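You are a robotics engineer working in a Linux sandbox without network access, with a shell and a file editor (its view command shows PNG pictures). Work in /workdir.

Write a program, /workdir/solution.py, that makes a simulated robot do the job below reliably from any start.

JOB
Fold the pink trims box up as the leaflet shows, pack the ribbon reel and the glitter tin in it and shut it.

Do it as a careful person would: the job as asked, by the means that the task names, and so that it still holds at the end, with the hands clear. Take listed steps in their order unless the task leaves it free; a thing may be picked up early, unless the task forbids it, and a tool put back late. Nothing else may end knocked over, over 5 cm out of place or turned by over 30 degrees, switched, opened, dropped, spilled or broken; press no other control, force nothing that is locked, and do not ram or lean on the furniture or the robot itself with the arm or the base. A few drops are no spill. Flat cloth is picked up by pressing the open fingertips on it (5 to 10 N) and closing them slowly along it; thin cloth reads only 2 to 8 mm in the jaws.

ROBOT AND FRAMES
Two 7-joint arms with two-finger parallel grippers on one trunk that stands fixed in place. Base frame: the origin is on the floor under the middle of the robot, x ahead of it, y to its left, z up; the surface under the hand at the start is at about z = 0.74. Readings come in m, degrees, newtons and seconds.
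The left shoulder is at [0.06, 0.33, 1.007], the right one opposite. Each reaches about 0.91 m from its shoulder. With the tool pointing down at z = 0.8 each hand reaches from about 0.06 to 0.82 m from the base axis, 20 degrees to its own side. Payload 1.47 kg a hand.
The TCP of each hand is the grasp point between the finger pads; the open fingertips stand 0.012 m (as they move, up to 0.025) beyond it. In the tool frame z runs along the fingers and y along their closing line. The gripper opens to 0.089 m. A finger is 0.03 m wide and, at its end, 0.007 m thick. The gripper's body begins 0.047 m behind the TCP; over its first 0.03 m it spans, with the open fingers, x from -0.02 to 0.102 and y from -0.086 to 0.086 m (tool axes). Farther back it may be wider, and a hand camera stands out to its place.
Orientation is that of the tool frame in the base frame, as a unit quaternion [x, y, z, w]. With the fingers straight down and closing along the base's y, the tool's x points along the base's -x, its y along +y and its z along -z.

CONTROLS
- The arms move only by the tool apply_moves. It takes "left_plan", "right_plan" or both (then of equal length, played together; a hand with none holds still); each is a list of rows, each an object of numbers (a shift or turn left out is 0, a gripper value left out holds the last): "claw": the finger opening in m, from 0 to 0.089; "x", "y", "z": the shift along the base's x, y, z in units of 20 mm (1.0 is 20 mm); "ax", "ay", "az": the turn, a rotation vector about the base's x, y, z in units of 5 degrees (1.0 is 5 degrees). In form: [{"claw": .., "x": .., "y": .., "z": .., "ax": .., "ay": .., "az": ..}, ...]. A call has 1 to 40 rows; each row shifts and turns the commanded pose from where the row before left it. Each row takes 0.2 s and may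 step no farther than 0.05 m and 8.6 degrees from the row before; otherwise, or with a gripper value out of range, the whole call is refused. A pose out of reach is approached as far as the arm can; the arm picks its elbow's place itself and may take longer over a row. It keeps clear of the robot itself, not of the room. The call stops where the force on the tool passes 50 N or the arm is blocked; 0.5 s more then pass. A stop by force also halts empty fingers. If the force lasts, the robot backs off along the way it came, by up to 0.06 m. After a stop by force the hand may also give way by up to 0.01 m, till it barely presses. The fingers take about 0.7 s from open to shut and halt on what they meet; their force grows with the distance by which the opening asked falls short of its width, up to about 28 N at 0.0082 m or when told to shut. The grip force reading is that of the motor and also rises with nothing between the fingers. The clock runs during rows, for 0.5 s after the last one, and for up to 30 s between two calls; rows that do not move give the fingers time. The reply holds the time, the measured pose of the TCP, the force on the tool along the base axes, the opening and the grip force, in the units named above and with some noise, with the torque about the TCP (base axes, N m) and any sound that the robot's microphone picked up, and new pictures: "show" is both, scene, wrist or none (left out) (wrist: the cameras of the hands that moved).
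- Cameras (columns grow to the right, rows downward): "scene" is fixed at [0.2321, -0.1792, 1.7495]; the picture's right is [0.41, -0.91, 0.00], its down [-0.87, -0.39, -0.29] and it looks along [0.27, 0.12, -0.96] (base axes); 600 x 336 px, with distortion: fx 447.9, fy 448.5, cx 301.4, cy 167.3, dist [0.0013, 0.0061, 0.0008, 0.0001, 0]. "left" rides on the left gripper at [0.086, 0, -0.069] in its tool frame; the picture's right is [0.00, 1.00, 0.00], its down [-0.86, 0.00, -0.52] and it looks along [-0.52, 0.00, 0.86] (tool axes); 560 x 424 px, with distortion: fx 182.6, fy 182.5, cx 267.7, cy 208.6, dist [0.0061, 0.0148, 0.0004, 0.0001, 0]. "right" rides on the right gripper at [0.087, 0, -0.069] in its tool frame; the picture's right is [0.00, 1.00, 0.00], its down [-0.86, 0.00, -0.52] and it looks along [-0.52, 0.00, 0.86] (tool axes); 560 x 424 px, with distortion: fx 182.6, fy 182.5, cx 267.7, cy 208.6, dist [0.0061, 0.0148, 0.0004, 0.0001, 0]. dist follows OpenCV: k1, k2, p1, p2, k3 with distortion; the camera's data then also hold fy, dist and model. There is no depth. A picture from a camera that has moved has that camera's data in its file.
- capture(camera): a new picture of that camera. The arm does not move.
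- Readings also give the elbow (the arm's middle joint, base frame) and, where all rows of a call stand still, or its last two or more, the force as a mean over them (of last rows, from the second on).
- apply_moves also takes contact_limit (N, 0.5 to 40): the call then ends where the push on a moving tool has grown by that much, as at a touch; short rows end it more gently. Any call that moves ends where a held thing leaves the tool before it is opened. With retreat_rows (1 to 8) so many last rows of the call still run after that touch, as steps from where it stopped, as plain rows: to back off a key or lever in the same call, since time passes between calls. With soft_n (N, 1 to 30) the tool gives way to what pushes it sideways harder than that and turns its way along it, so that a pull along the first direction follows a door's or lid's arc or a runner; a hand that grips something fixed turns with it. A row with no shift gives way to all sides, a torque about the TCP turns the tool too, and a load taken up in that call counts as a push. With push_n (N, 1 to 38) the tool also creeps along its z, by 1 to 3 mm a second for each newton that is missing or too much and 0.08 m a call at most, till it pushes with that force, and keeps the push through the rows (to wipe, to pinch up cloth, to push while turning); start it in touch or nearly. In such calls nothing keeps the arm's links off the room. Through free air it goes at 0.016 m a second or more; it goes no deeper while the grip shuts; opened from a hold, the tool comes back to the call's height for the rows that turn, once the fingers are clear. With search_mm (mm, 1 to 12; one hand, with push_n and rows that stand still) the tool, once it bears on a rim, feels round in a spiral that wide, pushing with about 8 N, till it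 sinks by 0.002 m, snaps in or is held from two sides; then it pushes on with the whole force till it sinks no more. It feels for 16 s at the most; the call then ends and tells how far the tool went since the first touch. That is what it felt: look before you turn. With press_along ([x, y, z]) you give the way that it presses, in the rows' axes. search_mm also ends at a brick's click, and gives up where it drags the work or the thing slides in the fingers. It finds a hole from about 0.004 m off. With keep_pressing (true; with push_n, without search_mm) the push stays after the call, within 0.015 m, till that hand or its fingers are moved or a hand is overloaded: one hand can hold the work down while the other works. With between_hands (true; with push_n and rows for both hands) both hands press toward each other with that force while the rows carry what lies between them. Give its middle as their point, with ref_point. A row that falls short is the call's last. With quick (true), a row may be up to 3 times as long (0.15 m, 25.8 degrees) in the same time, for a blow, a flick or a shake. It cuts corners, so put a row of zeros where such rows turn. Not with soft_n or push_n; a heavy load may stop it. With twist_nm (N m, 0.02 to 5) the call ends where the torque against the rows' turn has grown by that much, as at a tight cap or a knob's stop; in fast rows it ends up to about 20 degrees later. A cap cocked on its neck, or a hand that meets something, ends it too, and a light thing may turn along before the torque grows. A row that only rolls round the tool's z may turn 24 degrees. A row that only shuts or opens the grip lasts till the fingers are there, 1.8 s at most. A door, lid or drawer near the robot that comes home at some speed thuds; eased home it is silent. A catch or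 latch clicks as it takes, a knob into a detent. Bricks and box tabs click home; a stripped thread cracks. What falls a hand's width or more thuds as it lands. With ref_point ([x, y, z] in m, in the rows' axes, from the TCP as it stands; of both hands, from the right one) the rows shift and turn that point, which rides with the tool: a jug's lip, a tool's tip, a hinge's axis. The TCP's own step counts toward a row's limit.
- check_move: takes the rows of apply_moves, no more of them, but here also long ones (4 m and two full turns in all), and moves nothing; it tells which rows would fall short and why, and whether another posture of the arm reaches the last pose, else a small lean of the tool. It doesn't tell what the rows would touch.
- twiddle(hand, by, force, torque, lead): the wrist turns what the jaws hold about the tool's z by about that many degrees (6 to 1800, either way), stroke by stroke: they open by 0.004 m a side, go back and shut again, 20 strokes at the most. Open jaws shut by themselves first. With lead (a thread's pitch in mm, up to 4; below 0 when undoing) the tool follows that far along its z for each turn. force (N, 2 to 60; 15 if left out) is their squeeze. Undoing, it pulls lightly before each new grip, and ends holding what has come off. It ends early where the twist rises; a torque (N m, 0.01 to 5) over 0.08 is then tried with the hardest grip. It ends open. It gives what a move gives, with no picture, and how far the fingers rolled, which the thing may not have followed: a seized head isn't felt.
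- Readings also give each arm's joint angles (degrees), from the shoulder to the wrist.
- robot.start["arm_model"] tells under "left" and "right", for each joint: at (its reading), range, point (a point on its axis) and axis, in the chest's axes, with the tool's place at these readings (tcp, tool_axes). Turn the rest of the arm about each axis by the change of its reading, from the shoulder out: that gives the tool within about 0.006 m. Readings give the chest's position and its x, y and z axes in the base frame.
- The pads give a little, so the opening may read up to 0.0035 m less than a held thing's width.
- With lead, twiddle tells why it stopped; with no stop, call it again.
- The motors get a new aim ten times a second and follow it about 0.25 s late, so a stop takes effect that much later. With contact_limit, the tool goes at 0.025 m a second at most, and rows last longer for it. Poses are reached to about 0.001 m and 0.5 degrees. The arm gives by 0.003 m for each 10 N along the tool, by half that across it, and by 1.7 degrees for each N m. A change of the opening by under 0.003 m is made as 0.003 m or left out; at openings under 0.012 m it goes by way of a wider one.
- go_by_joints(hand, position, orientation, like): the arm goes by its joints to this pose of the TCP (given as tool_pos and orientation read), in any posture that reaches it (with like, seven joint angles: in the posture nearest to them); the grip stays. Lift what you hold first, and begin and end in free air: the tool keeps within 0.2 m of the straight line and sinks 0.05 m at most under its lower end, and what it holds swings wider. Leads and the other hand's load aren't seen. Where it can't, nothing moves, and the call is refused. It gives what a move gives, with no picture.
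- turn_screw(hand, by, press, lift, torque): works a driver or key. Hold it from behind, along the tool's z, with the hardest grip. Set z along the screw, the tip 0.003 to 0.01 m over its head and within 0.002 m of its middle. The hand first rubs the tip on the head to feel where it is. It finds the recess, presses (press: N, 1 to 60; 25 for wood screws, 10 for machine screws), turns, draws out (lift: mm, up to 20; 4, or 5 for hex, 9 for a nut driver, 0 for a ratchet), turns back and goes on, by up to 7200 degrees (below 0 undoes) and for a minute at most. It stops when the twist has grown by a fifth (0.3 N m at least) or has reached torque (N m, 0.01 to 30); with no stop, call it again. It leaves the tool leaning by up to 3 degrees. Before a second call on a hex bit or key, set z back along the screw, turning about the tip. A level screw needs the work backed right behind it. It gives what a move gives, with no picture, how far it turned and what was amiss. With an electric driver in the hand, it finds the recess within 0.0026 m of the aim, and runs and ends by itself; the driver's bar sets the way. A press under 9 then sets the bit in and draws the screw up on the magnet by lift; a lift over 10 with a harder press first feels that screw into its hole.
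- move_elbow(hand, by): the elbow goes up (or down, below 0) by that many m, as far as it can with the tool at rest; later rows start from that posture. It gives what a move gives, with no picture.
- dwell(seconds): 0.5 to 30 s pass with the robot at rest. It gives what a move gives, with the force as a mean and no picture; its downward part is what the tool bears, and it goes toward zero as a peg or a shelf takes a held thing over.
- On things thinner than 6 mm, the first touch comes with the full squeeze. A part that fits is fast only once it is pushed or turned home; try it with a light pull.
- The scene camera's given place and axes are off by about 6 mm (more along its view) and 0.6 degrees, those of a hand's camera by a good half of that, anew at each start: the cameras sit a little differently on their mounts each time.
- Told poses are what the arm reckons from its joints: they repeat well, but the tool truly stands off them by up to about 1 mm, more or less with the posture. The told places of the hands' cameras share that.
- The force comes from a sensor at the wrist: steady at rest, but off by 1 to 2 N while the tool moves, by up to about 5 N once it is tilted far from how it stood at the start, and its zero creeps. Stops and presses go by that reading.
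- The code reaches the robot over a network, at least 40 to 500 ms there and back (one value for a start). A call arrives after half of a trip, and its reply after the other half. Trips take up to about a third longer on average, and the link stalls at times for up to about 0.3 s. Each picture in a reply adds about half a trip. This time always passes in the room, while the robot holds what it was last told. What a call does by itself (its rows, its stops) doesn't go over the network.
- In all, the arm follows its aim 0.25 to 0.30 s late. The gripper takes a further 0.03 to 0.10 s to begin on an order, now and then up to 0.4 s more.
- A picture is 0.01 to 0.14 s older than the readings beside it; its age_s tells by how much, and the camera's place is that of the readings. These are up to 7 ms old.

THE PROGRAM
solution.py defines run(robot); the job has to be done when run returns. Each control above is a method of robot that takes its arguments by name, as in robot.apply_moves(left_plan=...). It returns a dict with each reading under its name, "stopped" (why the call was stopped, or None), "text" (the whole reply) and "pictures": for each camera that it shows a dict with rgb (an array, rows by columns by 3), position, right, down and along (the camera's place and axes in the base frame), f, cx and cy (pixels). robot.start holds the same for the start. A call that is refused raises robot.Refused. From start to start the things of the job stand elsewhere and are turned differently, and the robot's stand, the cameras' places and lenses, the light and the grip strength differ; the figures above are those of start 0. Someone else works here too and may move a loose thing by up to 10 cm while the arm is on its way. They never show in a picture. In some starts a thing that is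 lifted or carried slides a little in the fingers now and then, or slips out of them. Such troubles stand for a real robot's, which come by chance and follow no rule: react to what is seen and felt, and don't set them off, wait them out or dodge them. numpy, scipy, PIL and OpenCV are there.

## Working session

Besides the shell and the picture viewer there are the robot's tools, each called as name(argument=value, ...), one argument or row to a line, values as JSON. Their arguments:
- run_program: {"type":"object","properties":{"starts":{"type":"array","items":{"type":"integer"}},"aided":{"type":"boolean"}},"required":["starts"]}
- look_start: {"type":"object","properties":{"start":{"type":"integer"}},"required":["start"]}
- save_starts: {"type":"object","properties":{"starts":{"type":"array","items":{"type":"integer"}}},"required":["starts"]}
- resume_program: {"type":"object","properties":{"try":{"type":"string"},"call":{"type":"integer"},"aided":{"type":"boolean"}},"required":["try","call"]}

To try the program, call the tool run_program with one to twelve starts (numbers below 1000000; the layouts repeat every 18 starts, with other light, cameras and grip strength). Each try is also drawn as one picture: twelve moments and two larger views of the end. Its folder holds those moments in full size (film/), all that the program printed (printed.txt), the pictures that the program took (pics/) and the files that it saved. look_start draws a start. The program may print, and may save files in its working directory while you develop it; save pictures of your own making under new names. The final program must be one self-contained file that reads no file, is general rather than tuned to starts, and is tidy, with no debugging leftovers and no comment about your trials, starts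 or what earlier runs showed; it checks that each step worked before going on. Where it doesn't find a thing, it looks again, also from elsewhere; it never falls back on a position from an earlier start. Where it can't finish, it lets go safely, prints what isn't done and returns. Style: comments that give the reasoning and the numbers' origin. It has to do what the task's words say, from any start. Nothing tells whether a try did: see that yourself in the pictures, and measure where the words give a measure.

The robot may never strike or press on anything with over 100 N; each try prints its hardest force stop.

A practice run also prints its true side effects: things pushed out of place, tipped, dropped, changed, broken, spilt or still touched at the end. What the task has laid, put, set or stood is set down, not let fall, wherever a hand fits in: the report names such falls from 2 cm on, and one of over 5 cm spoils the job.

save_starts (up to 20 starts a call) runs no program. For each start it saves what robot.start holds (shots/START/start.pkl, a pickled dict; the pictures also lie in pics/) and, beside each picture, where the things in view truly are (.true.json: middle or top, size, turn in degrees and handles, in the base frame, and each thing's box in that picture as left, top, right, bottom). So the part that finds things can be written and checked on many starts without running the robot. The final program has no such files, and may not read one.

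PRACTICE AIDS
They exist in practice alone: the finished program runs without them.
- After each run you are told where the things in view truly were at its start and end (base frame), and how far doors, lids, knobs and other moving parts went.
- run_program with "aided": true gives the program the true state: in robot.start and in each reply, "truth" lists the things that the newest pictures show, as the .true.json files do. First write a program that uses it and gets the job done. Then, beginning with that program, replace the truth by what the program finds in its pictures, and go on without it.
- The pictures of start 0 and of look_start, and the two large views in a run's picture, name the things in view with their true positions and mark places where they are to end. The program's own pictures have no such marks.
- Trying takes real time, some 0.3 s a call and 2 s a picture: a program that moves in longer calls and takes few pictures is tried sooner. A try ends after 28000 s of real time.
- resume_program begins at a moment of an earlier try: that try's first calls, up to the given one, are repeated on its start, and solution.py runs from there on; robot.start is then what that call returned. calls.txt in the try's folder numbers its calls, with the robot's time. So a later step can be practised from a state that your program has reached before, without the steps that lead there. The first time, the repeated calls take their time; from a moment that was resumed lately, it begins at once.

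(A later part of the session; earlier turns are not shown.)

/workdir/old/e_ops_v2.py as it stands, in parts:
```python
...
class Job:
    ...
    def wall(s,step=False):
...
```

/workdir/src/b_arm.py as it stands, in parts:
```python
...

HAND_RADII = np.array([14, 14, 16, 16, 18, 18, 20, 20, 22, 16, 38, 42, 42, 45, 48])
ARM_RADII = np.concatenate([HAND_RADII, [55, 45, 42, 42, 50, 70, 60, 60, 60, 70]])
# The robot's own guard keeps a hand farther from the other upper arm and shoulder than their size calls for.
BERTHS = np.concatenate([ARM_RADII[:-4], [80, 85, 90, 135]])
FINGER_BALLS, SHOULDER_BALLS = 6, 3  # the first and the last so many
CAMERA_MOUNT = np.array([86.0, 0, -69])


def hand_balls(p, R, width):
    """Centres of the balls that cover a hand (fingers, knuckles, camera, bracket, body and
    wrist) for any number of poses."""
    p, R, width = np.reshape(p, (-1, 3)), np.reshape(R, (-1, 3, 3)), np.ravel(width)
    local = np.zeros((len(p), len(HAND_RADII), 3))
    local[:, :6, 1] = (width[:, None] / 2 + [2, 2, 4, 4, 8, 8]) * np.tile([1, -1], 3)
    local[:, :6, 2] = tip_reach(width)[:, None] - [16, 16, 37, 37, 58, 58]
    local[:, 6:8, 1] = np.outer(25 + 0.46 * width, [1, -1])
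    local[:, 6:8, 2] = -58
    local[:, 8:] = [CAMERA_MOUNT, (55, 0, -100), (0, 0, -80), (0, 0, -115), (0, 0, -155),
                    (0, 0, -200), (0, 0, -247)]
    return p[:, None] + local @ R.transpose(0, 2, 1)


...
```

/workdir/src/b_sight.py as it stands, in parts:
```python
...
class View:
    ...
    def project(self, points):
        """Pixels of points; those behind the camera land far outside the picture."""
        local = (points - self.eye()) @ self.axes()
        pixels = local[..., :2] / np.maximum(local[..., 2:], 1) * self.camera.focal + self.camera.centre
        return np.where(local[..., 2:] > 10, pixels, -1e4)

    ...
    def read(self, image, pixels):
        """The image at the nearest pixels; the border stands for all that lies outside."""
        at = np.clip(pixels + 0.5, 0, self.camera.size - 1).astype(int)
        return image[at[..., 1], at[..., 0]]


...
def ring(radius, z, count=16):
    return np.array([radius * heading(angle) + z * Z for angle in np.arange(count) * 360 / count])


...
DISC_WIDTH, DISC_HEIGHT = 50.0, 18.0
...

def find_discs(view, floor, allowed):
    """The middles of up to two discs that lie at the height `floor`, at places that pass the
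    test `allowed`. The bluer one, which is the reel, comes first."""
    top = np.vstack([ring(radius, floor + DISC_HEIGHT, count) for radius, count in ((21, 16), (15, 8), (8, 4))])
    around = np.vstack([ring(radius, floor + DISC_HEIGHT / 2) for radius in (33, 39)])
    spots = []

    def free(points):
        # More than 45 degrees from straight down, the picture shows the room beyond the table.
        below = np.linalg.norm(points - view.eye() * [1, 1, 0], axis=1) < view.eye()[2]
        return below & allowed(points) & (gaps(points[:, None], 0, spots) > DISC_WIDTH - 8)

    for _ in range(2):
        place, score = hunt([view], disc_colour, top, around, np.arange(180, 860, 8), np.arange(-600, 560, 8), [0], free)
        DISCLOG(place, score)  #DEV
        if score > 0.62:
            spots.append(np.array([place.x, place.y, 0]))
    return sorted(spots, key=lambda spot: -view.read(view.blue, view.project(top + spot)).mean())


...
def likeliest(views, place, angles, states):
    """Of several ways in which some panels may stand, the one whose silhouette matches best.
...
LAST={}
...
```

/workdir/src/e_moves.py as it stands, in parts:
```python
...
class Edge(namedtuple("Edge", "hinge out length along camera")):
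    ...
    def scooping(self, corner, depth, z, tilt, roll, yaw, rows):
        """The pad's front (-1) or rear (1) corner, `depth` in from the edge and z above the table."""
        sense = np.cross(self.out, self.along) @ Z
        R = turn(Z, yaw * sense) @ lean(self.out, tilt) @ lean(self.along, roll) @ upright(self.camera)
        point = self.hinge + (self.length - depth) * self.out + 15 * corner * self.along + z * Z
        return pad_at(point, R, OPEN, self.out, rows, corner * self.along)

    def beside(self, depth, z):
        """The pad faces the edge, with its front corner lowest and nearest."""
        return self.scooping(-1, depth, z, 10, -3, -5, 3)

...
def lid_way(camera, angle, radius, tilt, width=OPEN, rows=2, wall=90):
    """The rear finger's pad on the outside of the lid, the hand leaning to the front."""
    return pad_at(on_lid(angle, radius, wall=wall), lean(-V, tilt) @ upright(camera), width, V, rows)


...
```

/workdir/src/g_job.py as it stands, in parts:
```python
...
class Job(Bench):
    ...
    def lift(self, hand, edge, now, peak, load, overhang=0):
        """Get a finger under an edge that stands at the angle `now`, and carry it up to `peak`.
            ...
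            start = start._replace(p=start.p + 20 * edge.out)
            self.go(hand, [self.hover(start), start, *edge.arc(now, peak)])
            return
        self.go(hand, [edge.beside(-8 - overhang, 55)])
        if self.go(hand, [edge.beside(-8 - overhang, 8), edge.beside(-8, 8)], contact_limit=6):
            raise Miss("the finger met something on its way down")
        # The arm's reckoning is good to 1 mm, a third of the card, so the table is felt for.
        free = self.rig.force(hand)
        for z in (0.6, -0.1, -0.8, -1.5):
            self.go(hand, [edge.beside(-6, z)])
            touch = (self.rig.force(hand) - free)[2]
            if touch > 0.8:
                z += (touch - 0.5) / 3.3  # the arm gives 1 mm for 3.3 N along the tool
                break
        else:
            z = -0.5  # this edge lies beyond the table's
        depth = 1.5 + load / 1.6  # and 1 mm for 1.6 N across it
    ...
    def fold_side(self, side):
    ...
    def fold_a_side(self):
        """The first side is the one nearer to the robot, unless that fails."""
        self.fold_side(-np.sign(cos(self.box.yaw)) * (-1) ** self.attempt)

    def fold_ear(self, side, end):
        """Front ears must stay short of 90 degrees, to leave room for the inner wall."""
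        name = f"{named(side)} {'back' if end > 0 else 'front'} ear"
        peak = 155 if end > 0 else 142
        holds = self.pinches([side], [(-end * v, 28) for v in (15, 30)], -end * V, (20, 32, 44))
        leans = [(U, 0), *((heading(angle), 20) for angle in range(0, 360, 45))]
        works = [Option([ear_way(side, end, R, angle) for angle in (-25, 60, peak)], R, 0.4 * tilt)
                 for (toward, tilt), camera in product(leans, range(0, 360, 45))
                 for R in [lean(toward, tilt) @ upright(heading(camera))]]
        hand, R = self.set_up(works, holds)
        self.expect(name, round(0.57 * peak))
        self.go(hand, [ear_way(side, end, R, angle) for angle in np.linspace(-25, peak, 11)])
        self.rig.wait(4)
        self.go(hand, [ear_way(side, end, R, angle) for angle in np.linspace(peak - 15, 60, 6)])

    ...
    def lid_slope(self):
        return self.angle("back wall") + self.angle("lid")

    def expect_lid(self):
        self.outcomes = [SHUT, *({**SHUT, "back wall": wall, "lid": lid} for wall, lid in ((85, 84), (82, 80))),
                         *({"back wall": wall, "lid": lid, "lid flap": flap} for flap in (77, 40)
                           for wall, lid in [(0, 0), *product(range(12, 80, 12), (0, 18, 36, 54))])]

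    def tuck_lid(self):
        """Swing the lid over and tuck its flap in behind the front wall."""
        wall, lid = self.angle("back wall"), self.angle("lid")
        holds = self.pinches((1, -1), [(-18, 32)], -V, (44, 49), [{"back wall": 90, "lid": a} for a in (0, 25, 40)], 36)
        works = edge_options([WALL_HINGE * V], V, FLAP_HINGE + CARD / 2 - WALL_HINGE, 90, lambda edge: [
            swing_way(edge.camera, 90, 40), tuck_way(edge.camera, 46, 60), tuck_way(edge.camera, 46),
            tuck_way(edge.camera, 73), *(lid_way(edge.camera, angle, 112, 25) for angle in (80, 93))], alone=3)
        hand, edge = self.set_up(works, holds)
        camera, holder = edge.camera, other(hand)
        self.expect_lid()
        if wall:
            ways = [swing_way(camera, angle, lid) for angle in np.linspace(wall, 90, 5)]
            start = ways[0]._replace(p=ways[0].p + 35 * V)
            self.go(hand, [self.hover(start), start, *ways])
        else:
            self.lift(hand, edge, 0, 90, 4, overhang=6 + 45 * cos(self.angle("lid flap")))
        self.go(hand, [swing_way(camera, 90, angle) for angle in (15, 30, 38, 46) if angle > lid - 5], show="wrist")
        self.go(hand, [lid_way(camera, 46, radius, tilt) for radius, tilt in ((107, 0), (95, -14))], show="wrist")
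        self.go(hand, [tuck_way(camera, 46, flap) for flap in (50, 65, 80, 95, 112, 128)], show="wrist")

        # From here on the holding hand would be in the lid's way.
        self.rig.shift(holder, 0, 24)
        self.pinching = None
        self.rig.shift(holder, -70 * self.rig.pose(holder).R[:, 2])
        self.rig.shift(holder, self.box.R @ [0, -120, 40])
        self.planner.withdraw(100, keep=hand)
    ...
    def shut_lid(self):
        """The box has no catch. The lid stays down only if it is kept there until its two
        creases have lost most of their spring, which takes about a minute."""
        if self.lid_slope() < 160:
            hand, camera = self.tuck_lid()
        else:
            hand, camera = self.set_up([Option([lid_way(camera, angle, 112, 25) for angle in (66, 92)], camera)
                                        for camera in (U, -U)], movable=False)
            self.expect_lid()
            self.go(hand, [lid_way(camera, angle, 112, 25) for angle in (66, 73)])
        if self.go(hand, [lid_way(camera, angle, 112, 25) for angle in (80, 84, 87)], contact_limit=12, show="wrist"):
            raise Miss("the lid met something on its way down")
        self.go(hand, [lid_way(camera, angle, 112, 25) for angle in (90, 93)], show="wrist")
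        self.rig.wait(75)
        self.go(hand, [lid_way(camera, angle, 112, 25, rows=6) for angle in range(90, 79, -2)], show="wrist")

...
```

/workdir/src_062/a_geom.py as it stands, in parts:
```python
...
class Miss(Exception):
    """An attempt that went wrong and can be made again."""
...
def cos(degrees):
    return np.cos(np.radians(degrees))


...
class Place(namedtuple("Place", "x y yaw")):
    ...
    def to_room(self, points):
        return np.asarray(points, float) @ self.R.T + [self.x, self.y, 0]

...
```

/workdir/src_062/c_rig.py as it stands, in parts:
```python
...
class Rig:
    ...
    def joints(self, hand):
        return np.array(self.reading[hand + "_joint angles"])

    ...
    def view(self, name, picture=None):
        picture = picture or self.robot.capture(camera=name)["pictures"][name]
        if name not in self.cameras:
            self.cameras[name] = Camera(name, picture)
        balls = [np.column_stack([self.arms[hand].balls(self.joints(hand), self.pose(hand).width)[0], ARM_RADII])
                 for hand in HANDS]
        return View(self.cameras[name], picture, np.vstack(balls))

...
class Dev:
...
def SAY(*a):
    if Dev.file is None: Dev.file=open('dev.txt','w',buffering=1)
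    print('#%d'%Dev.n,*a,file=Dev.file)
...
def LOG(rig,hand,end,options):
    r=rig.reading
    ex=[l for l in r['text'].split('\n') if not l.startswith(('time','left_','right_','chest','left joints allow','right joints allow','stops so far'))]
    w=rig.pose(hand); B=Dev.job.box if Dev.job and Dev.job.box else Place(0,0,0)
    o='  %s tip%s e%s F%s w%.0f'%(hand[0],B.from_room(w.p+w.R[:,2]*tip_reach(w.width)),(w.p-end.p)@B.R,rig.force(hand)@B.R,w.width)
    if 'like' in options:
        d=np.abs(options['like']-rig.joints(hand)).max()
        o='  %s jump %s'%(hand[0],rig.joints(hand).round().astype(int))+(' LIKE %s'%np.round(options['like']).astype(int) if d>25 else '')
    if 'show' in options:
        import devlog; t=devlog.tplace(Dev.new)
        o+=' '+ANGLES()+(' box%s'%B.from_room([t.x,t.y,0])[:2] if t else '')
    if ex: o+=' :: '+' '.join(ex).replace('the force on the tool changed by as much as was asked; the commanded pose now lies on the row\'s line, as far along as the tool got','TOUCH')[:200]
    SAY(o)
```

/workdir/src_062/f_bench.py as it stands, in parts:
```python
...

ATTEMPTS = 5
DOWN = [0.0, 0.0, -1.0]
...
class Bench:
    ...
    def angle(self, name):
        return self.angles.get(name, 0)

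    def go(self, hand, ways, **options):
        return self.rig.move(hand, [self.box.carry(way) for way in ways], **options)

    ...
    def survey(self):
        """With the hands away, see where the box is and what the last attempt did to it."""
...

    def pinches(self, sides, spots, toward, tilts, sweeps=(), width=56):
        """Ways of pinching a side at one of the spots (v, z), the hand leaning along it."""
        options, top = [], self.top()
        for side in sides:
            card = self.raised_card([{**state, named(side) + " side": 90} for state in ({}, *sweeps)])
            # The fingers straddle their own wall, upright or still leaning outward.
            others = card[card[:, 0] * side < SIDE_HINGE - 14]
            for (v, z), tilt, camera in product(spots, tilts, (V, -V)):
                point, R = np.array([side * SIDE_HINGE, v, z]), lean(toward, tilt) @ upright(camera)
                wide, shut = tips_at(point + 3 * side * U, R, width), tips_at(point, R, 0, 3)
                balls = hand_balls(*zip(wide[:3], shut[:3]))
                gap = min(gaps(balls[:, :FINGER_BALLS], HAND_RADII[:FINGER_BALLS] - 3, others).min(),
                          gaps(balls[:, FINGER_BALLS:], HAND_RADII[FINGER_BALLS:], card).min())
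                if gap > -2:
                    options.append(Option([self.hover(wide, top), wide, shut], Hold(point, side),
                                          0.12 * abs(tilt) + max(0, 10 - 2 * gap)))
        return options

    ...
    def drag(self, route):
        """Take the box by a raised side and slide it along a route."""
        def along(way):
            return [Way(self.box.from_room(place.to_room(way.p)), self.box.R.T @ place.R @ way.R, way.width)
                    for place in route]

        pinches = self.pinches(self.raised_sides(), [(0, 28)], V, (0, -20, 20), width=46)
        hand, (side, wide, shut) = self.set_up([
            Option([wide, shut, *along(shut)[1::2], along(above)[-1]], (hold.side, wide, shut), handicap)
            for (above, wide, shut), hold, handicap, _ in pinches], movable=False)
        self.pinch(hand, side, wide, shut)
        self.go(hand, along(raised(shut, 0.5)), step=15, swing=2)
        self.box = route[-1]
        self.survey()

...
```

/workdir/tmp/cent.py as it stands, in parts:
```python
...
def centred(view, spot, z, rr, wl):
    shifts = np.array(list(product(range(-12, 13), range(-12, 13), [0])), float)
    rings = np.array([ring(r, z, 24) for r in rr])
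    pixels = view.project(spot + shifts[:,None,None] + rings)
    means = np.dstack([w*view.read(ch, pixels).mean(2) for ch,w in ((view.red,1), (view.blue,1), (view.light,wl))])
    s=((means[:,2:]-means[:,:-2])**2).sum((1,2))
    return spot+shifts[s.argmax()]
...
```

View /workdir/tmp/m.png

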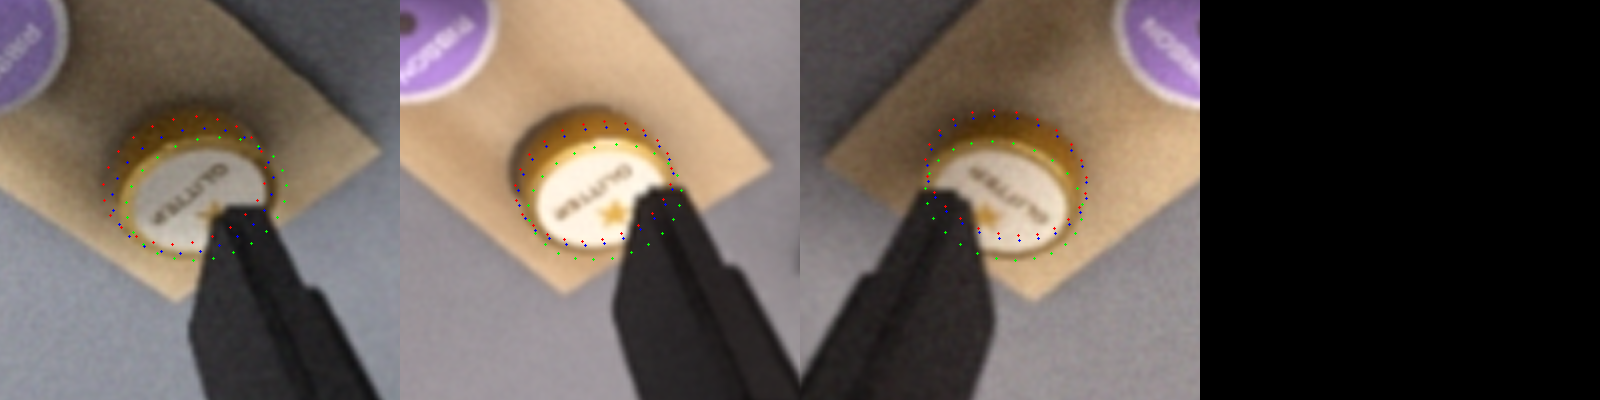

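```bash
cd /workdir; python - <<'EOF'
def sub(f,a,b,c=1):
    s=open(f).read(); assert s.count(a)>=1,(f,a); open(f,'w').write(s.replace(a,b) if c==0 else s.replace(a,b,c))
sub('src/b_sight.py','''def find_discs(view, floor, allowed):''','''def centred(view, spot, z):
    """A disc's side draws the colour search off by some mm. Its top is a pattern of circles,
    so the true middle is where rings round it differ most from their neighbours."""
    spots = spot + np.array(list(product(range(-12, 13), range(-12, 13), [0])))
    pixels = view.project(spots[:, None, None] + np.array([ring(radius, z, 24) for radius in range(12, 31, 2)]))
    means = np.dstack([view.read(image, pixels).mean(2) for image in (view.red, view.blue, view.light)])
    return spots[((means[:, 2:] - means[:, :-2]) ** 2).sum((1, 2)).argmax()]


def find_discs(view, floor, allowed):''')
sub('src/b_sight.py','spots.append(np.array([place.x, place.y, 0]))','spots.append(centred(view, place.to_room([0, 0, 0]), floor + DISC_HEIGHT))')
sub('src/b_arm.py','''HAND_RADII = np.array([14, 14, 16, 16, 18, 18, 20, 20, 22, 16, 38, 42, 42, 45, 48])
''','''CAMERA_MOUNT = np.array([86.0, 0, -69])
# Tool x, y, z and radius: the camera, its bracket, the body's front corner, the body and the wrist.
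BODY_BALLS = np.array([(*CAMERA_MOUNT, 24), (55, 0, -100, 16), (14, 0, -62, 24), (0, 0, -80, 38),
                       (0, 0, -115, 42), (0, 0, -155, 42), (0, 0, -200, 45), (0, 0, -247, 48)])
HAND_RADII = np.concatenate([[14, 14, 16, 16, 18, 18, 20, 20], BODY_BALLS[:, 3]])
''')
sub('src/b_arm.py','''  # the first and the last so many
CAMERA_MOUNT = np.array([86.0, 0, -69])
''','''  # the first and the last so many
''')
sub('src/b_arm.py','''    """Centres of the balls that cover a hand (fingers, knuckles, camera, bracket, body and
    wrist) for any number of poses."""''','''    """Centres of the balls that cover a hand (fingers, knuckles and the rest) for any number of poses."""''')
sub('src/b_arm.py','''[CAMERA_MOUNT, (55, 0, -100), (0, 0, -80), (0, 0, -115), (0, 0, -155),
                    (0, 0, -200), (0, 0, -247)]''','BODY_BALLS[:, :3]')
sub('src/g_job.py','''        """Front ears must stay short of 90 degrees, to leave room for the inner wall."""''','''        """Front ears must stay short of 90 degrees, to leave room for the inner wall. Back ears
        must reach it, or they stand out over the back wall and wedge it down."""''')
sub('src/g_job.py','peak = 155 if end > 0 else 142','peak = 164 if end > 0 else 142')
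sub('src/g_job.py','''        """The first side is the one nearer to the robot, unless that fails."""
        self.fold_side(-np.sign(cos(self.box.yaw)) * (-1) ** self.attempt)''','''        """The first side is the one nearer to the robot, unless that keeps failing."""
        self.fold_side(np.sign(cos(self.box.yaw)) * (1 if self.attempt % 3 == 2 else -1))''')
sub('src/f_bench.py','ATTEMPTS = 5','ATTEMPTS = 6')
sub('src/f_bench.py','''    def pinches(self, sides, spots, toward, tilts, sweeps=(), width=56):
        """Ways of pinching a side at one of the spots (v, z), the hand leaning along it."""
        options, top = [], self.top()
''','''    def pinches(self, sides, spots, toward, tilts, sweeps=()):
        """Ways of pinching a side at one of the spots (v, z), the hand leaning along it."""
        options, top = [], self.top()
        width = 36 if self.angle("inner wall") > 85 else 56  # once locked, the sides stand upright
''')
sub('src/f_bench.py','(0, -20, 20), width=46)','(0, -20, 20))')
sub('src/g_job.py','for a in (0, 25, 40)], 36)','for a in (0, 25, 40)])')
sub('src/g_job.py','''                           for wall, lid in [(0, 0), *product(range(12, 80, 12), (0, 18, 36, 54))])]''','''                           for wall, lid in product(range(0, 80, 12), (0, 18, 36, 54)))]''')
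sub('src/g_job.py','''        if wall:
            ways =''','''        if wall > 25:
            ways =''')
sub('src/g_job.py','''self.lift(hand, edge, 0, 90, 4, overhang''','''self.lift(hand, edge, wall + 0.7 * lid, 90, 4, overhang''')
sub('src/g_job.py','''        self.go(hand, [lid_way(camera, 46, radius, tilt) for radius, tilt in''','''        views, lifted = [self.rig.view(name) for name in ("scene", hand)], {"back wall": 90, "lid": 46}
        if likeliest(views, self.box, self.angles, [lifted, {"back wall": 10, "lid": 10}]) != lifted:
            raise Miss("the lid did not come up")
        SAY('lid up', LAST['scores'] - LAST['scores'][0])  #DEV
        self.go(hand, [lid_way(camera, 46, radius, tilt) for radius, tilt in''')
sub('src/g_job.py','''        if self.lid_slope() < 160:
''','''        if self.attempt % 2 and self.angle("back wall") < 25:
            for side in (1, -1):
                self.fold_ear(side, 1)
                self.survey()
        if self.lid_slope() < 160:
''')
sub('src/e_moves.py','return self.scooping(-1, depth, z, 10, -3, -5, 3)','return self.scooping(-1, depth, z, 6, -3, -5, 3)')
sub('src/g_job.py','for z in (0.6, -0.1, -0.8, -1.5):','for z in (0.3, -0.4, -1.1, -1.8):')
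sub('src/c_rig.py','''    if 'like' in options:
        d=''','''    open('joints.txt','a').write('%d %s %s %s\\n'%(Dev.n,hand,'J' if 'like' in options else 'M',' '.join(map(str,rig.joints(hand)))))
    if 'like' in options:
        d=''')
EOF
cat > solution.py <<'EOF'
import sys; sys.path.insert(0,'/workdir/src')
from g_job import *
Dev.tries=4; Dev.stop='ear'
EOF
python -c "
import sys; sys.path.insert(0,'src'); import g_job" && python tmp/seq.py "[12]"
```

```text
12: 426,-142,175 s1 35 s2 35 e 28 e 35 e 35 e 35 wall 20 roll 27 seat 35 wR [drag 35->426,-30,160] 26 wL 35 flap [drag 35->426,-30,180] 35 lid [drag 35->426,-120,180] 30 t23
```

run_program(
  starts=[101,102,103,104,105,106,107,108,109,110,111,117],
  aided=true,
)

```text
start 101: the program ran to its end; ended at 231 s after 98 calls; force stops 0; side effects: none; picture: runs/064_start101/film.png
truly, at the start (base frame, m): pink trims box middle [0.605, -0.119, 0.741], turned -169.0 degrees; ribbon reel middle [0.497, 0.221, 0.755], turned -174.0 degrees; pink trims box inside top [0.605, -0.12, 0.743], turned -169.0 degrees; glitter tin middle [0.506, 0.131, 0.754], turned -174.0 degrees; pink trims box right side middle [0.489, -0.142, 0.741], turned to -0.0 degrees (shut 90.0, open 0.0); pink trims box right back ear middle [0.509, -0.238, 0.741], turned to 0.0 degrees (shut 90.0, open 0.0); pink trims box right front ear middle [0.47, -0.046, 0.741], turned to -0.0 degrees (shut 90.0, open 0.0); ribbon board middle [0.501, 0.176, 0.743], turned -174.0 degrees; pink trims box back wall middle [0.624, -0.215, 0.741], turned to -0.0 degrees (shut 90.0, open 0.0); pink trims box right lid wing middle [0.538, -0.33, 0.741], turned to 0.0 degrees (shut 90.0, open 0.0); pink trims box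 front wall middle [0.586, -0.022, 0.741], turned to -0.0 degrees (shut 90.0, open 0.0); pink trims box wall top middle [0.58, 0.007, 0.741], turned to -0.0 degrees (shut 90.0, open 0.0); pink trims box inner wall middle [0.574, 0.036, 0.741], turned to 0.0 degrees (shut 90.0, open 0.0); pink trims box lid middle [0.643, -0.306, 0.741], turned to 0.0 degrees (shut 90.0, open 0.0); pink trims box left side middle [0.721, -0.095, 0.741], turned to -0.0 degrees (shut 90.0, open 0.0); pink trims box left back ear middle [0.74, -0.191, 0.741], turned to 0.0 degrees (shut 90.0, open 0.0)
truly, at the end (base frame, m): pink trims box middle [0.574, -0.062, 0.741], turned 139.0 degrees; ribbon reel middle [0.497, 0.221, 0.755], turned -174.0 degrees; pink trims box inside top [0.573, -0.064, 0.743], turned 139.0 degrees; glitter tin middle [0.506, 0.131, 0.754], turned -174.0 degrees; ribbon board middle [0.501, 0.176, 0.743], turned -174.0 degrees; pink trims box lid flap middle [0.391, -0.274, 0.741], turned to 0.0 degrees (shut 90.0, open 0.0); pink trims box right front ear middle [0.564, 0.075, 0.767], turned to -0.0 degrees (shut 90.0, open 0.0)
truly, parts that move: pink trims box right side turns from 90 (shut) to 0 (open) degrees: -0 at the start, -0 to 128.1 on the way, 75.6 at the end; pink trims box right back ear turns from 90 (shut) to 0 (open) degrees: 0 at the start, 0 to 0.1 on the way, 0.1 at the end; pink trims box right front ear turns from 90 (shut) to 0 (open) degrees: -0 at the start, -0 to -0 on the way, -0 at the end; pink trims box back wall turns from 90 (shut) to 0 (open) degrees: -0 at the start, -0 to 0.1 on the way, 0 at the end; pink trims box right lid wing turns from 90 (shut) to 0 (open) degrees: 0 at the start, 0 to 0 on the way, 0 at the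 end; pink trims box front wall turns from 90 (shut) to 0 (open) degrees: -0 at the start, -0 to 0.1 on the way, 0 at the end; pink trims box wall top turns from 90 (shut) to 0 (open) degrees: -0 at the start, -0 to -0 on the way, -0 at the end; pink trims box inner wall turns from 90 (shut) to 0 (open) degrees: 0 at the start, 0 to 0 on the way, -0 at the end
Stopped: dev stop. Not done: fold in the right front ear; fold in the right back ear; fold in the left front ear; fold in the left back ear; raise the front wall; roll the inner wall over; press the tabs into their slots; fold up the right lid wing; fold up the left lid wing; fold up the lid flap; pack the ribbon reel; pack the glitter tin; shut the lid.

start 102: the program ran to its end; ended at 261 s after 115 calls; force stops 0; side effects: none; picture: runs/064_start102/film.png
truly, at the start (base frame, m): pink trims box middle [0.426, -0.142, 0.741], turned 175.0 degrees; ribbon reel middle [0.437, 0.113, 0.755], turned -11.0 degrees; pink trims box inside top [0.426, -0.144, 0.743], turned 175.0 degrees; glitter tin middle [0.454, 0.202, 0.754], turned -11.0 degrees; ribbon board middle [0.445, 0.158, 0.743], turned -11.0 degrees; pink trims box inner wall middle [0.439, 0.015, 0.741], turned to 0.0 degrees (shut 90.0, open 0.0); pink trims box wall top middle [0.437, -0.015, 0.741], turned to -0.0 degrees (shut 90.0, open 0.0); pink trims box back wall middle [0.418, -0.24, 0.741], turned to -0.0 degrees (shut 90.0, open 0.0); pink trims box front wall middle [0.434, -0.044, 0.741], turned to -0.0 degrees (shut 90.0, open 0.0); pink trims box left side middle [0.544, -0.152, 0.741], turned to -0.0 degrees (shut 90.0, open 0.0); pink trims box right side middle [0.308, -0.133, 0.741], turned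 to -0.0 degrees (shut 90.0, open 0.0); pink trims box left back ear middle [0.536, -0.249, 0.741], turned to 0.0 degrees (shut 90.0, open 0.0); pink trims box left front ear middle [0.552, -0.055, 0.741], turned to -0.0 degrees (shut 90.0, open 0.0); pink trims box right front ear middle [0.317, -0.035, 0.741], turned to -0.0 degrees (shut 90.0, open 0.0); pink trims box right back ear middle [0.3, -0.23, 0.741], turned to 0.0 degrees (shut 90.0, open 0.0); trims box leaflet middle [0.712, -0.208, 0.873], turned -104.0 degrees
truly, at the end (base frame, m): pink trims box middle [0.426, -0.142, 0.741], turned 175.0 degrees; ribbon reel middle [0.437, 0.113, 0.755], turned -11.0 degrees; pink trims box inside top [0.426, -0.143, 0.743], turned 175.0 degrees; glitter tin middle [0.454, 0.202, 0.754], turned -11.0 degrees; pink trims box lid flap middle [0.4, -0.42, 0.742], turned to -0.0 degrees (shut 90.0, open 0.0); ribbon board middle [0.445, 0.158, 0.743], turned -11.0 degrees; pink trims box right lid wing middle [0.302, -0.325, 0.742], turned to 0.0 degrees (shut 90.0, open 0.0); pink trims box lid middle [0.408, -0.332, 0.742], turned to -0.1 degrees (shut 90.0, open 0.0); pink trims box right back ear middle [0.32, -0.23, 0.767], turned to 0.1 degrees (shut 90.0, open 0.0); pink trims box left lid wing middle [0.515, -0.345, 0.742], turned to 0.0 degrees (shut 90.0, open 0.0); pink trims box inner wall middle [0.441, 0.015, 0.742], turned to -0.0 degrees (shut 90.0, open 0.0); pink trims box back wall middle [0.417, -0.239, 0.742], turned to 0.1 degrees (shut 90.0, open 0.0); pink trims box right front ear middle [0.338, -0.035, 0.767], turned to -0.0 degrees (shut 90.0, open 0.0)
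truly, parts that move: pink trims box inner wall turns from 90 (shut) to 0 (open) degrees: 0 at the start, 0 to 0 on the way, -0 at the end; pink trims box wall top turns from 90 (shut) to 0 (open) degrees: -0 at the start, -0 to -0 on the way, -0 at the end; pink trims box back wall turns from 90 (shut) to 0 (open) degrees: -0 at the start, -0 to 0.1 on the way, 0.1 at the end; pink trims box front wall turns from 90 (shut) to 0 (open) degrees: -0 at the start, -0 to 0.1 on the way, 0 at the end; pink trims box left side turns from 90 (shut) to 0 (open) degrees: -0 at the start, -0 to 130.5 on the way, 77.1 at the end; pink trims box right side turns from 90 (shut) to 0 (open) degrees: -0 at the start, -0 to 129.9 on the way, 76.7 at the end; pink trims box left back ear turns from 90 (shut) to 0 (open) degrees: 0 at the start, 0 to 0.1 on the way, 0.1 at the end; pink trims box left front ear turns from 90 (shut) to 0 (open) degrees: -0 at the start, -0 to 0.1 on the way, 0.1 at the end
Stopped: dev stop. Not done: fold in the right front ear; fold in the right back ear; fold in the left front ear; fold in the left back ear; raise the front wall; roll the inner wall over; press the tabs into their slots; fold up the right lid wing; fold up the left lid wing; fold up the lid flap; pack the ribbon reel; pack the glitter tin; shut the lid.

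start 103: the program ran to its end; ended at 180 s after 81 calls; force stops 0; side effects: none; picture: runs/064_start103/film.png
truly, at the start (base frame, m): pink trims box middle [0.448, -0.21, 0.741], turned 174.0 degrees; ribbon reel middle [0.542, 0.099, 0.755], turned 43.0 degrees; pink trims box inside top [0.448, -0.212, 0.743], turned 174.0 degrees; glitter tin middle [0.48, 0.165, 0.754], turned 43.0 degrees; ribbon board middle [0.511, 0.132, 0.743], turned 43.0 degrees; pink trims box back wall middle [0.437, -0.308, 0.741], turned to -0.0 degrees (shut 90.0, open 0.0); pink trims box lid middle [0.427, -0.4, 0.741], turned to 0.0 degrees (shut 90.0, open 0.0); pink trims box inner wall middle [0.466, -0.053, 0.741], turned to 0.0 degrees (shut 90.0, open 0.0); pink trims box right back ear middle [0.32, -0.293, 0.741], turned to 0.0 degrees (shut 90.0, open 0.0); pink trims box left back ear middle [0.554, -0.32, 0.741], turned to 0.0 degrees (shut 90.0, open 0.0); pink trims box right lid wing middle [0.32, -0.391, 0.741], turned to 0.0 degrees (shut 90.0, open 0.0); pink trims box left lid wing middle [0.532, -0.415, 0.741], turned to 0.0 degrees (shut 90.0, open 0.0); pink trims box wall top middle [0.463, -0.083, 0.741], turned to -0.0 degrees (shut 90.0, open 0.0); pink trims box right side middle [0.331, -0.197, 0.741], turned to -0.0 degrees (shut 90.0, open 0.0); pink trims box left side middle [0.566, -0.223, 0.741], turned to -0.0 degrees (shut 90.0, open 0.0); pink trims box lid flap middle [0.417, -0.488, 0.741], turned to 0.0 degrees (shut 90.0, open 0.0)
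truly, at the end (base frame, m): pink trims box middle [0.449, -0.212, 0.741], turned 173.0 degrees; ribbon reel middle [0.542, 0.099, 0.755], turned 43.0 degrees; pink trims box inside top [0.448, -0.213, 0.743], turned 173.0 degrees; glitter tin middle [0.48, 0.165, 0.754], turned 43.0 degrees; pink trims box right lid wing middle [0.319, -0.391, 0.742], turned to 0.0 degrees (shut 90.0, open 0.0); pink trims box lid flap middle [0.414, -0.489, 0.741], turned to -0.0 degrees (shut 90.0, open 0.0); pink trims box lid middle [0.425, -0.401, 0.742], turned to -0.0 degrees (shut 90.0, open 0.0); pink trims box right back ear middle [0.34, -0.296, 0.767], turned to 0.0 degrees (shut 90.0, open 0.0); ribbon board middle [0.511, 0.132, 0.743], turned 43.0 degrees; pink trims box back wall middle [0.437, -0.309, 0.742], turned to 0.0 degrees (shut 90.0, open 0.0); pink trims box left lid wing middle [0.531, -0.418, 0.742], turned to 0.0 degrees (shut 90.0, open 0.0); pink trims box right side middle [0.352, -0.2, 0.767], turned to 76.4 degrees (shut 90.0, open 0.0); pink trims box left back ear middle [0.534, -0.32, 0.767], turned to 0.1 degrees (shut 90.0, open 0.0)
truly, parts that move: pink trims box back wall turns from 90 (shut) to 0 (open) degrees: -0 at the start, -0 to 0.1 on the way, 0 at the end; pink trims box lid turns from 90 (shut) to 0 (open) degrees: 0 at the start, -0.1 to 0 on the way, -0 at the end; pink trims box inner wall turns from 90 (shut) to 0 (open) degrees: 0 at the start, 0 to 0 on the way, -0 at the end; pink trims box right back ear turns from 90 (shut) to 0 (open) degrees: 0 at the start, 0 to 0 on the way, 0 at the end; pink trims box left back ear turns from 90 (shut) to 0 (open) degrees: 0 at the start, 0 to 0.1 on the way, 0.1 at the end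; pink trims box right lid wing turns from 90 (shut) to 0 (open) degrees: 0 at the start, 0 to 0 on the way, 0 at the end; pink trims box left lid wing turns from 90 (shut) to 0 (open) degrees: 0 at the start, 0 to 0 on the way, 0 at the end; pink trims box wall top turns from 90 (shut) to 0 (open) degrees: -0 at the start, -0 to -0 on the way, -0 at the end
Stopped: dev stop. Not done: fold in the right front ear; fold in the right back ear; fold in the left front ear; fold in the left back ear; raise the front wall; roll the inner wall over; press the tabs into their slots; fold up the right lid wing; fold up the left lid wing; fold up the lid flap; pack the ribbon reel; pack the glitter tin; shut the lid.

start 104: the program ran to its end; ended at 226 s after 83 calls; force stops 0; side effects: none; picture: runs/064_start104/film.png
truly, at the start (base frame, m): pink trims box middle [0.48, -0.197, 0.741], turned -141.0 degrees; ribbon reel middle [0.492, 0.206, 0.755], turned -147.0 degrees; pink trims box inside top [0.481, -0.199, 0.743], turned -141.0 degrees; glitter tin middle [0.541, 0.131, 0.754], turned -147.0 degrees; pink trims box right side middle [0.389, -0.272, 0.741], turned to 0.0 degrees (shut 90.0, open 0.0); pink trims box front wall middle [0.418, -0.121, 0.741], turned to -0.0 degrees (shut 90.0, open 0.0); pink trims box right front ear middle [0.327, -0.196, 0.741], turned to -0.0 degrees (shut 90.0, open 0.0); pink trims box wall top middle [0.399, -0.098, 0.741], turned to -0.0 degrees (shut 90.0, open 0.0); ribbon board middle [0.517, 0.168, 0.743], turned -147.0 degrees; pink trims box inner wall middle [0.381, -0.075, 0.741], turned to 0.0 degrees (shut 90.0, open 0.0); pink trims box back wall middle [0.542, -0.273, 0.741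], turned to -0.0 degrees (shut 90.0, open 0.0); pink trims box right back ear middle [0.451, -0.347, 0.741], turned to 0.0 degrees (shut 90.0, open 0.0); pink trims box left side middle [0.572, -0.123, 0.741], turned to -0.0 degrees (shut 90.0, open 0.0); pink trims box left front ear middle [0.51, -0.047, 0.741], turned to -0.0 degrees (shut 90.0, open 0.0); pink trims box left back ear middle [0.633, -0.198, 0.741], turned to 0.0 degrees (shut 90.0, open 0.0); pink trims box lid middle [0.601, -0.345, 0.741], turned to 0.0 degrees (shut 90.0, open 0.0)
truly, at the end (base frame, m): pink trims box middle [0.48, -0.196, 0.741], turned -141.0 degrees; ribbon reel middle [0.492, 0.206, 0.755], turned -147.0 degrees; pink trims box inside top [0.481, -0.198, 0.743], turned -141.0 degrees; glitter tin middle [0.541, 0.131, 0.754], turned -147.0 degrees; ribbon board middle [0.517, 0.168, 0.743], turned -147.0 degrees; pink trims box right back ear middle [0.466, -0.334, 0.767], turned to 0.0 degrees (shut 90.0, open 0.0); pink trims box right lid wing middle [0.52, -0.415, 0.742], turned to 0.0 degrees (shut 90.0, open 0.0); pink trims box right side middle [0.404, -0.258, 0.767], turned to 76.7 degrees (shut 90.0, open 0.0); pink trims box right front ear middle [0.343, -0.183, 0.767], turned to -0.0 degrees (shut 90.0, open 0.0)
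truly, parts that move: pink trims box right side turns from 90 (shut) to 0 (open) degrees: 0 at the start, 0 to 129.7 on the way, 76.7 at the end; pink trims box front wall turns from 90 (shut) to 0 (open) degrees: -0 at the start, -0 to -0 on the way, 0 at the end; pink trims box right front ear turns from 90 (shut) to 0 (open) degrees: -0 at the start, -0 to -0 on the way, -0 at the end; pink trims box wall top turns from 90 (shut) to 0 (open) degrees: -0 at the start, -0 to -0 on the way, -0 at the end; pink trims box inner wall turns from 90 (shut) to 0 (open) degrees: 0 at the start, 0 to 0 on the way, -0 at the end; pink trims box back wall turns from 90 (shut) to 0 (open) degrees: -0 at the start, -0 to 0.1 on the way, 0 at the end; pink trims box right back ear turns from 90 (shut) to 0 (open) degrees: 0 at the start, 0 to 0 on the way, 0 at the end; pink trims box left side turns from 90 (shut) to 0 (open) degrees: -0 at the start, -0 to 131.1 on the way, 77.7 at the end
Stopped: dev stop. Not done: fold in the right front ear; fold in the right back ear; fold in the left front ear; fold in the left back ear; raise the front wall; roll the inner wall over; press the tabs into their slots; fold up the right lid wing; fold up the left lid wing; fold up the lid flap; pack the ribbon reel; pack the glitter tin; shut the lid.

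start 105: the program ran to its end; ended at 261 s after 110 calls; force stops 0; side effects: none; picture: runs/064_start105/film.png
truly, at the start (base frame, m): pink trims box middle [0.506, -0.178, 0.741], turned 147.0 degrees; ribbon reel middle [0.537, 0.198, 0.755], turned 134.0 degrees; pink trims box inside top [0.505, -0.18, 0.743], turned 147.0 degrees; glitter tin middle [0.473, 0.135, 0.754], turned 134.0 degrees; pink trims box back wall middle [0.452, -0.26, 0.741], turned to -0.0 degrees (shut 90.0, open 0.0); pink trims box left back ear middle [0.551, -0.324, 0.741], turned to 0.0 degrees (shut 90.0, open 0.0); pink trims box left lid wing middle [0.489, -0.399, 0.741], turned to 0.0 degrees (shut 90.0, open 0.0); pink trims box lid middle [0.401, -0.338, 0.741], turned to 0.0 degrees (shut 90.0, open 0.0); pink trims box left side middle [0.605, -0.243, 0.741], turned to -0.0 degrees (shut 90.0, open 0.0); pink trims box right back ear middle [0.354, -0.195, 0.741], turned to 0.0 degrees (shut 90.0, open 0.0); ribbon board middle [0.505, 0.167, 0.743], turned 134.0 degrees; pink trims box lid flap middle [0.353, -0.412, 0.741], turned to 0.0 degrees (shut 90.0, open 0.0); pink trims box right lid wing middle [0.31, -0.282, 0.741], turned to 0.0 degrees (shut 90.0, open 0.0); pink trims box right side middle [0.407, -0.113, 0.741], turned to -0.0 degrees (shut 90.0, open 0.0); pink trims box front wall middle [0.56, -0.096, 0.741], turned to -0.0 degrees (shut 90.0, open 0.0); pink trims box left front ear middle [0.658, -0.161, 0.741], turned to -0.0 degrees (shut 90.0, open 0.0)
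truly, at the end (base frame, m): pink trims box middle [0.509, -0.181, 0.742], turned 147.0 degrees; ribbon reel middle [0.537, 0.198, 0.755], turned 134.0 degrees; pink trims box inside top [0.508, -0.183, 0.743], turned 147.0 degrees; glitter tin middle [0.473, 0.135, 0.754], turned 134.0 degrees; pink trims box lid flap middle [0.358, -0.417, 0.741], turned to 0.0 degrees (shut 90.0, open 0.0); ribbon board middle [0.505, 0.167, 0.743], turned 134.0 degrees; pink trims box lid middle [0.405, -0.342, 0.741], turned to 0.0 degrees (shut 90.0, open 0.0); pink trims box right lid wing middle [0.314, -0.287, 0.742], turned to 0.0 degrees (shut 90.0, open 0.0); pink trims box left lid wing middle [0.494, -0.403, 0.742], turned to 0.0 degrees (shut 90.0, open 0.0); pink trims box right back ear middle [0.374, -0.21, 0.767], turned to 0.0 degrees (shut 90.0, open 0.0); pink trims box back wall middle [0.456, -0.264, 0.742], turned to -0.0 degrees (shut 90.0, open 0.0); pink trims box left back ear middle [0.538, -0.316, 0.767], turned to 0.1 degrees (shut 90.0, open 0.0)
truly, parts that move: pink trims box back wall turns from 90 (shut) to 0 (open) degrees: -0 at the start, -0 to 0.1 on the way, -0 at the end; pink trims box left back ear turns from 90 (shut) to 0 (open) degrees: 0 at the start, 0 to 0.1 on the way, 0.1 at the end; pink trims box left lid wing turns from 90 (shut) to 0 (open) degrees: 0 at the start, 0 to 0 on the way, 0 at the end; pink trims box lid turns from 90 (shut) to 0 (open) degrees: 0 at the start, -0.1 to 0 on the way, 0 at the end; pink trims box left side turns from 90 (shut) to 0 (open) degrees: -0 at the start, -0 to 132 on the way, 78.1 at the end; pink trims box right back ear turns from 90 (shut) to 0 (open) degrees: 0 at the start, 0 to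 0 on the way, 0 at the end; pink trims box lid flap turns from 90 (shut) to 0 (open) degrees: 0 at the start, 0 to 0 on the way, 0 at the end; pink trims box right lid wing turns from 90 (shut) to 0 (open) degrees: 0 at the start, 0 to 0 on the way, 0 at the end
Stopped: dev stop. Not done: fold in the right front ear; fold in the right back ear; fold in the left front ear; fold in the left back ear; raise the front wall; roll the inner wall over; press the tabs into their slots; fold up the right lid wing; fold up the left lid wing; fold up the lid flap; pack the ribbon reel; pack the glitter tin; shut the lid.

start 106: the program ran to its end; ended at 236 s after 96 calls; force stops 0; side effects: none; picture: runs/064_start106/film.png
truly, at the start (base frame, m): pink trims box middle [0.576, -0.258, 0.741], turned -178.0 degrees; ribbon reel middle [0.553, 0.108, 0.755], turned -177.0 degrees; pink trims box inside top [0.576, -0.26, 0.743], turned -178.0 degrees; glitter tin middle [0.558, 0.018, 0.754], turned -177.0 degrees; ribbon board middle [0.556, 0.063, 0.743], turned -177.0 degrees; pink trims box right back ear middle [0.461, -0.359, 0.741], turned to 0.0 degrees (shut 90.0, open 0.0); pink trims box inner wall middle [0.571, -0.101, 0.741], turned to -0.0 degrees (shut 90.0, open 0.0); pink trims box right side middle [0.458, -0.262, 0.741], turned to -0.0 degrees (shut 90.0, open 0.0); pink trims box right lid wing middle [0.475, -0.456, 0.741], turned to 0.0 degrees (shut 90.0, open 0.0); pink trims box wall top middle [0.572, -0.13, 0.741], turned to -0.0 degrees (shut 90.0, open 0.0); pink trims box right front ear middle [0.455, -0.164, 0.741], turned to -0.0 degrees (shut 90.0, open 0.0); pink trims box back wall middle [0.579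, -0.356, 0.741], turned to -0.0 degrees (shut 90.0, open 0.0); pink trims box front wall middle [0.573, -0.16, 0.741], turned to -0.0 degrees (shut 90.0, open 0.0); pink trims box lid middle [0.582, -0.449, 0.741], turned to 0.0 degrees (shut 90.0, open 0.0); pink trims box lid flap middle [0.584, -0.538, 0.741], turned to 0.0 degrees (shut 90.0, open 0.0); pink trims box left front ear middle [0.691, -0.157, 0.741], turned to -0.0 degrees (shut 90.0, open 0.0)
truly, at the end (base frame, m): pink trims box middle [0.576, -0.226, 0.742], turned 139.0 degrees; ribbon reel middle [0.553, 0.108, 0.755], turned -177.0 degrees; pink trims box inside top [0.575, -0.227, 0.743], turned 139.0 degrees; glitter tin middle [0.558, 0.018, 0.754], turned -177.0 degrees; pink trims box lid flap middle [0.395, -0.438, 0.742], turned to -0.0 degrees (shut 90.0, open 0.0); pink trims box lid middle [0.452, -0.371, 0.741], turned to 0.0 degrees (shut 90.0, open 0.0); pink trims box right lid wing middle [0.369, -0.304, 0.742], turned to 0.0 degrees (shut 90.0, open 0.0); pink trims box left lid wing middle [0.531, -0.443, 0.742], turned to 0.2 degrees (shut 90.0, open 0.0); pink trims box right back ear middle [0.438, -0.236, 0.767], turned to 0.0 degrees (shut 90.0, open 0.0); pink trims box back wall middle [0.513, -0.3, 0.741], turned to -0.0 degrees (shut 90.0, open 0.0)
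truly, parts that move: pink trims box right back ear turns from 90 (shut) to 0 (open) degrees: 0 at the start, 0 to 0 on the way, 0 at the end; pink trims box inner wall turns from 90 (shut) to 0 (open) degrees: -0 at the start, -0 to -0 on the way, -0 at the end; pink trims box right side turns from 90 (shut) to 0 (open) degrees: -0 at the start, -0 to 127.7 on the way, 75.5 at the end; pink trims box right lid wing turns from 90 (shut) to 0 (open) degrees: 0 at the start, 0 to 0 on the way, 0 at the end; pink trims box wall top turns from 90 (shut) to 0 (open) degrees: -0 at the start, -0 to -0 on the way, -0 at the end; pink trims box right front ear turns from 90 (shut) to 0 (open) degrees: -0 at the start, -0 to -0 on the way, -0 at the end; pink trims box back wall turns from 90 (shut) to 0 (open) degrees: -0 at the start, -0.2 to 0.1 on the way, -0 at the end; pink trims box front wall turns from 90 (shut) to 0 (open) degrees: -0 at the start, -0 to 0.1 on the way, 0 at the end
Stopped: dev stop. Not done: fold in the right front ear; fold in the right back ear; fold in the left front ear; fold in the left back ear; raise the front wall; roll the inner wall over; press the tabs into their slots; fold up the right lid wing; fold up the left lid wing; fold up the lid flap; pack the ribbon reel; pack the glitter tin; shut the lid.

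start 107: the program ran to its end; ended at 197 s after 83 calls; force stops 0; side effects: none; picture: runs/064_start107/film.png
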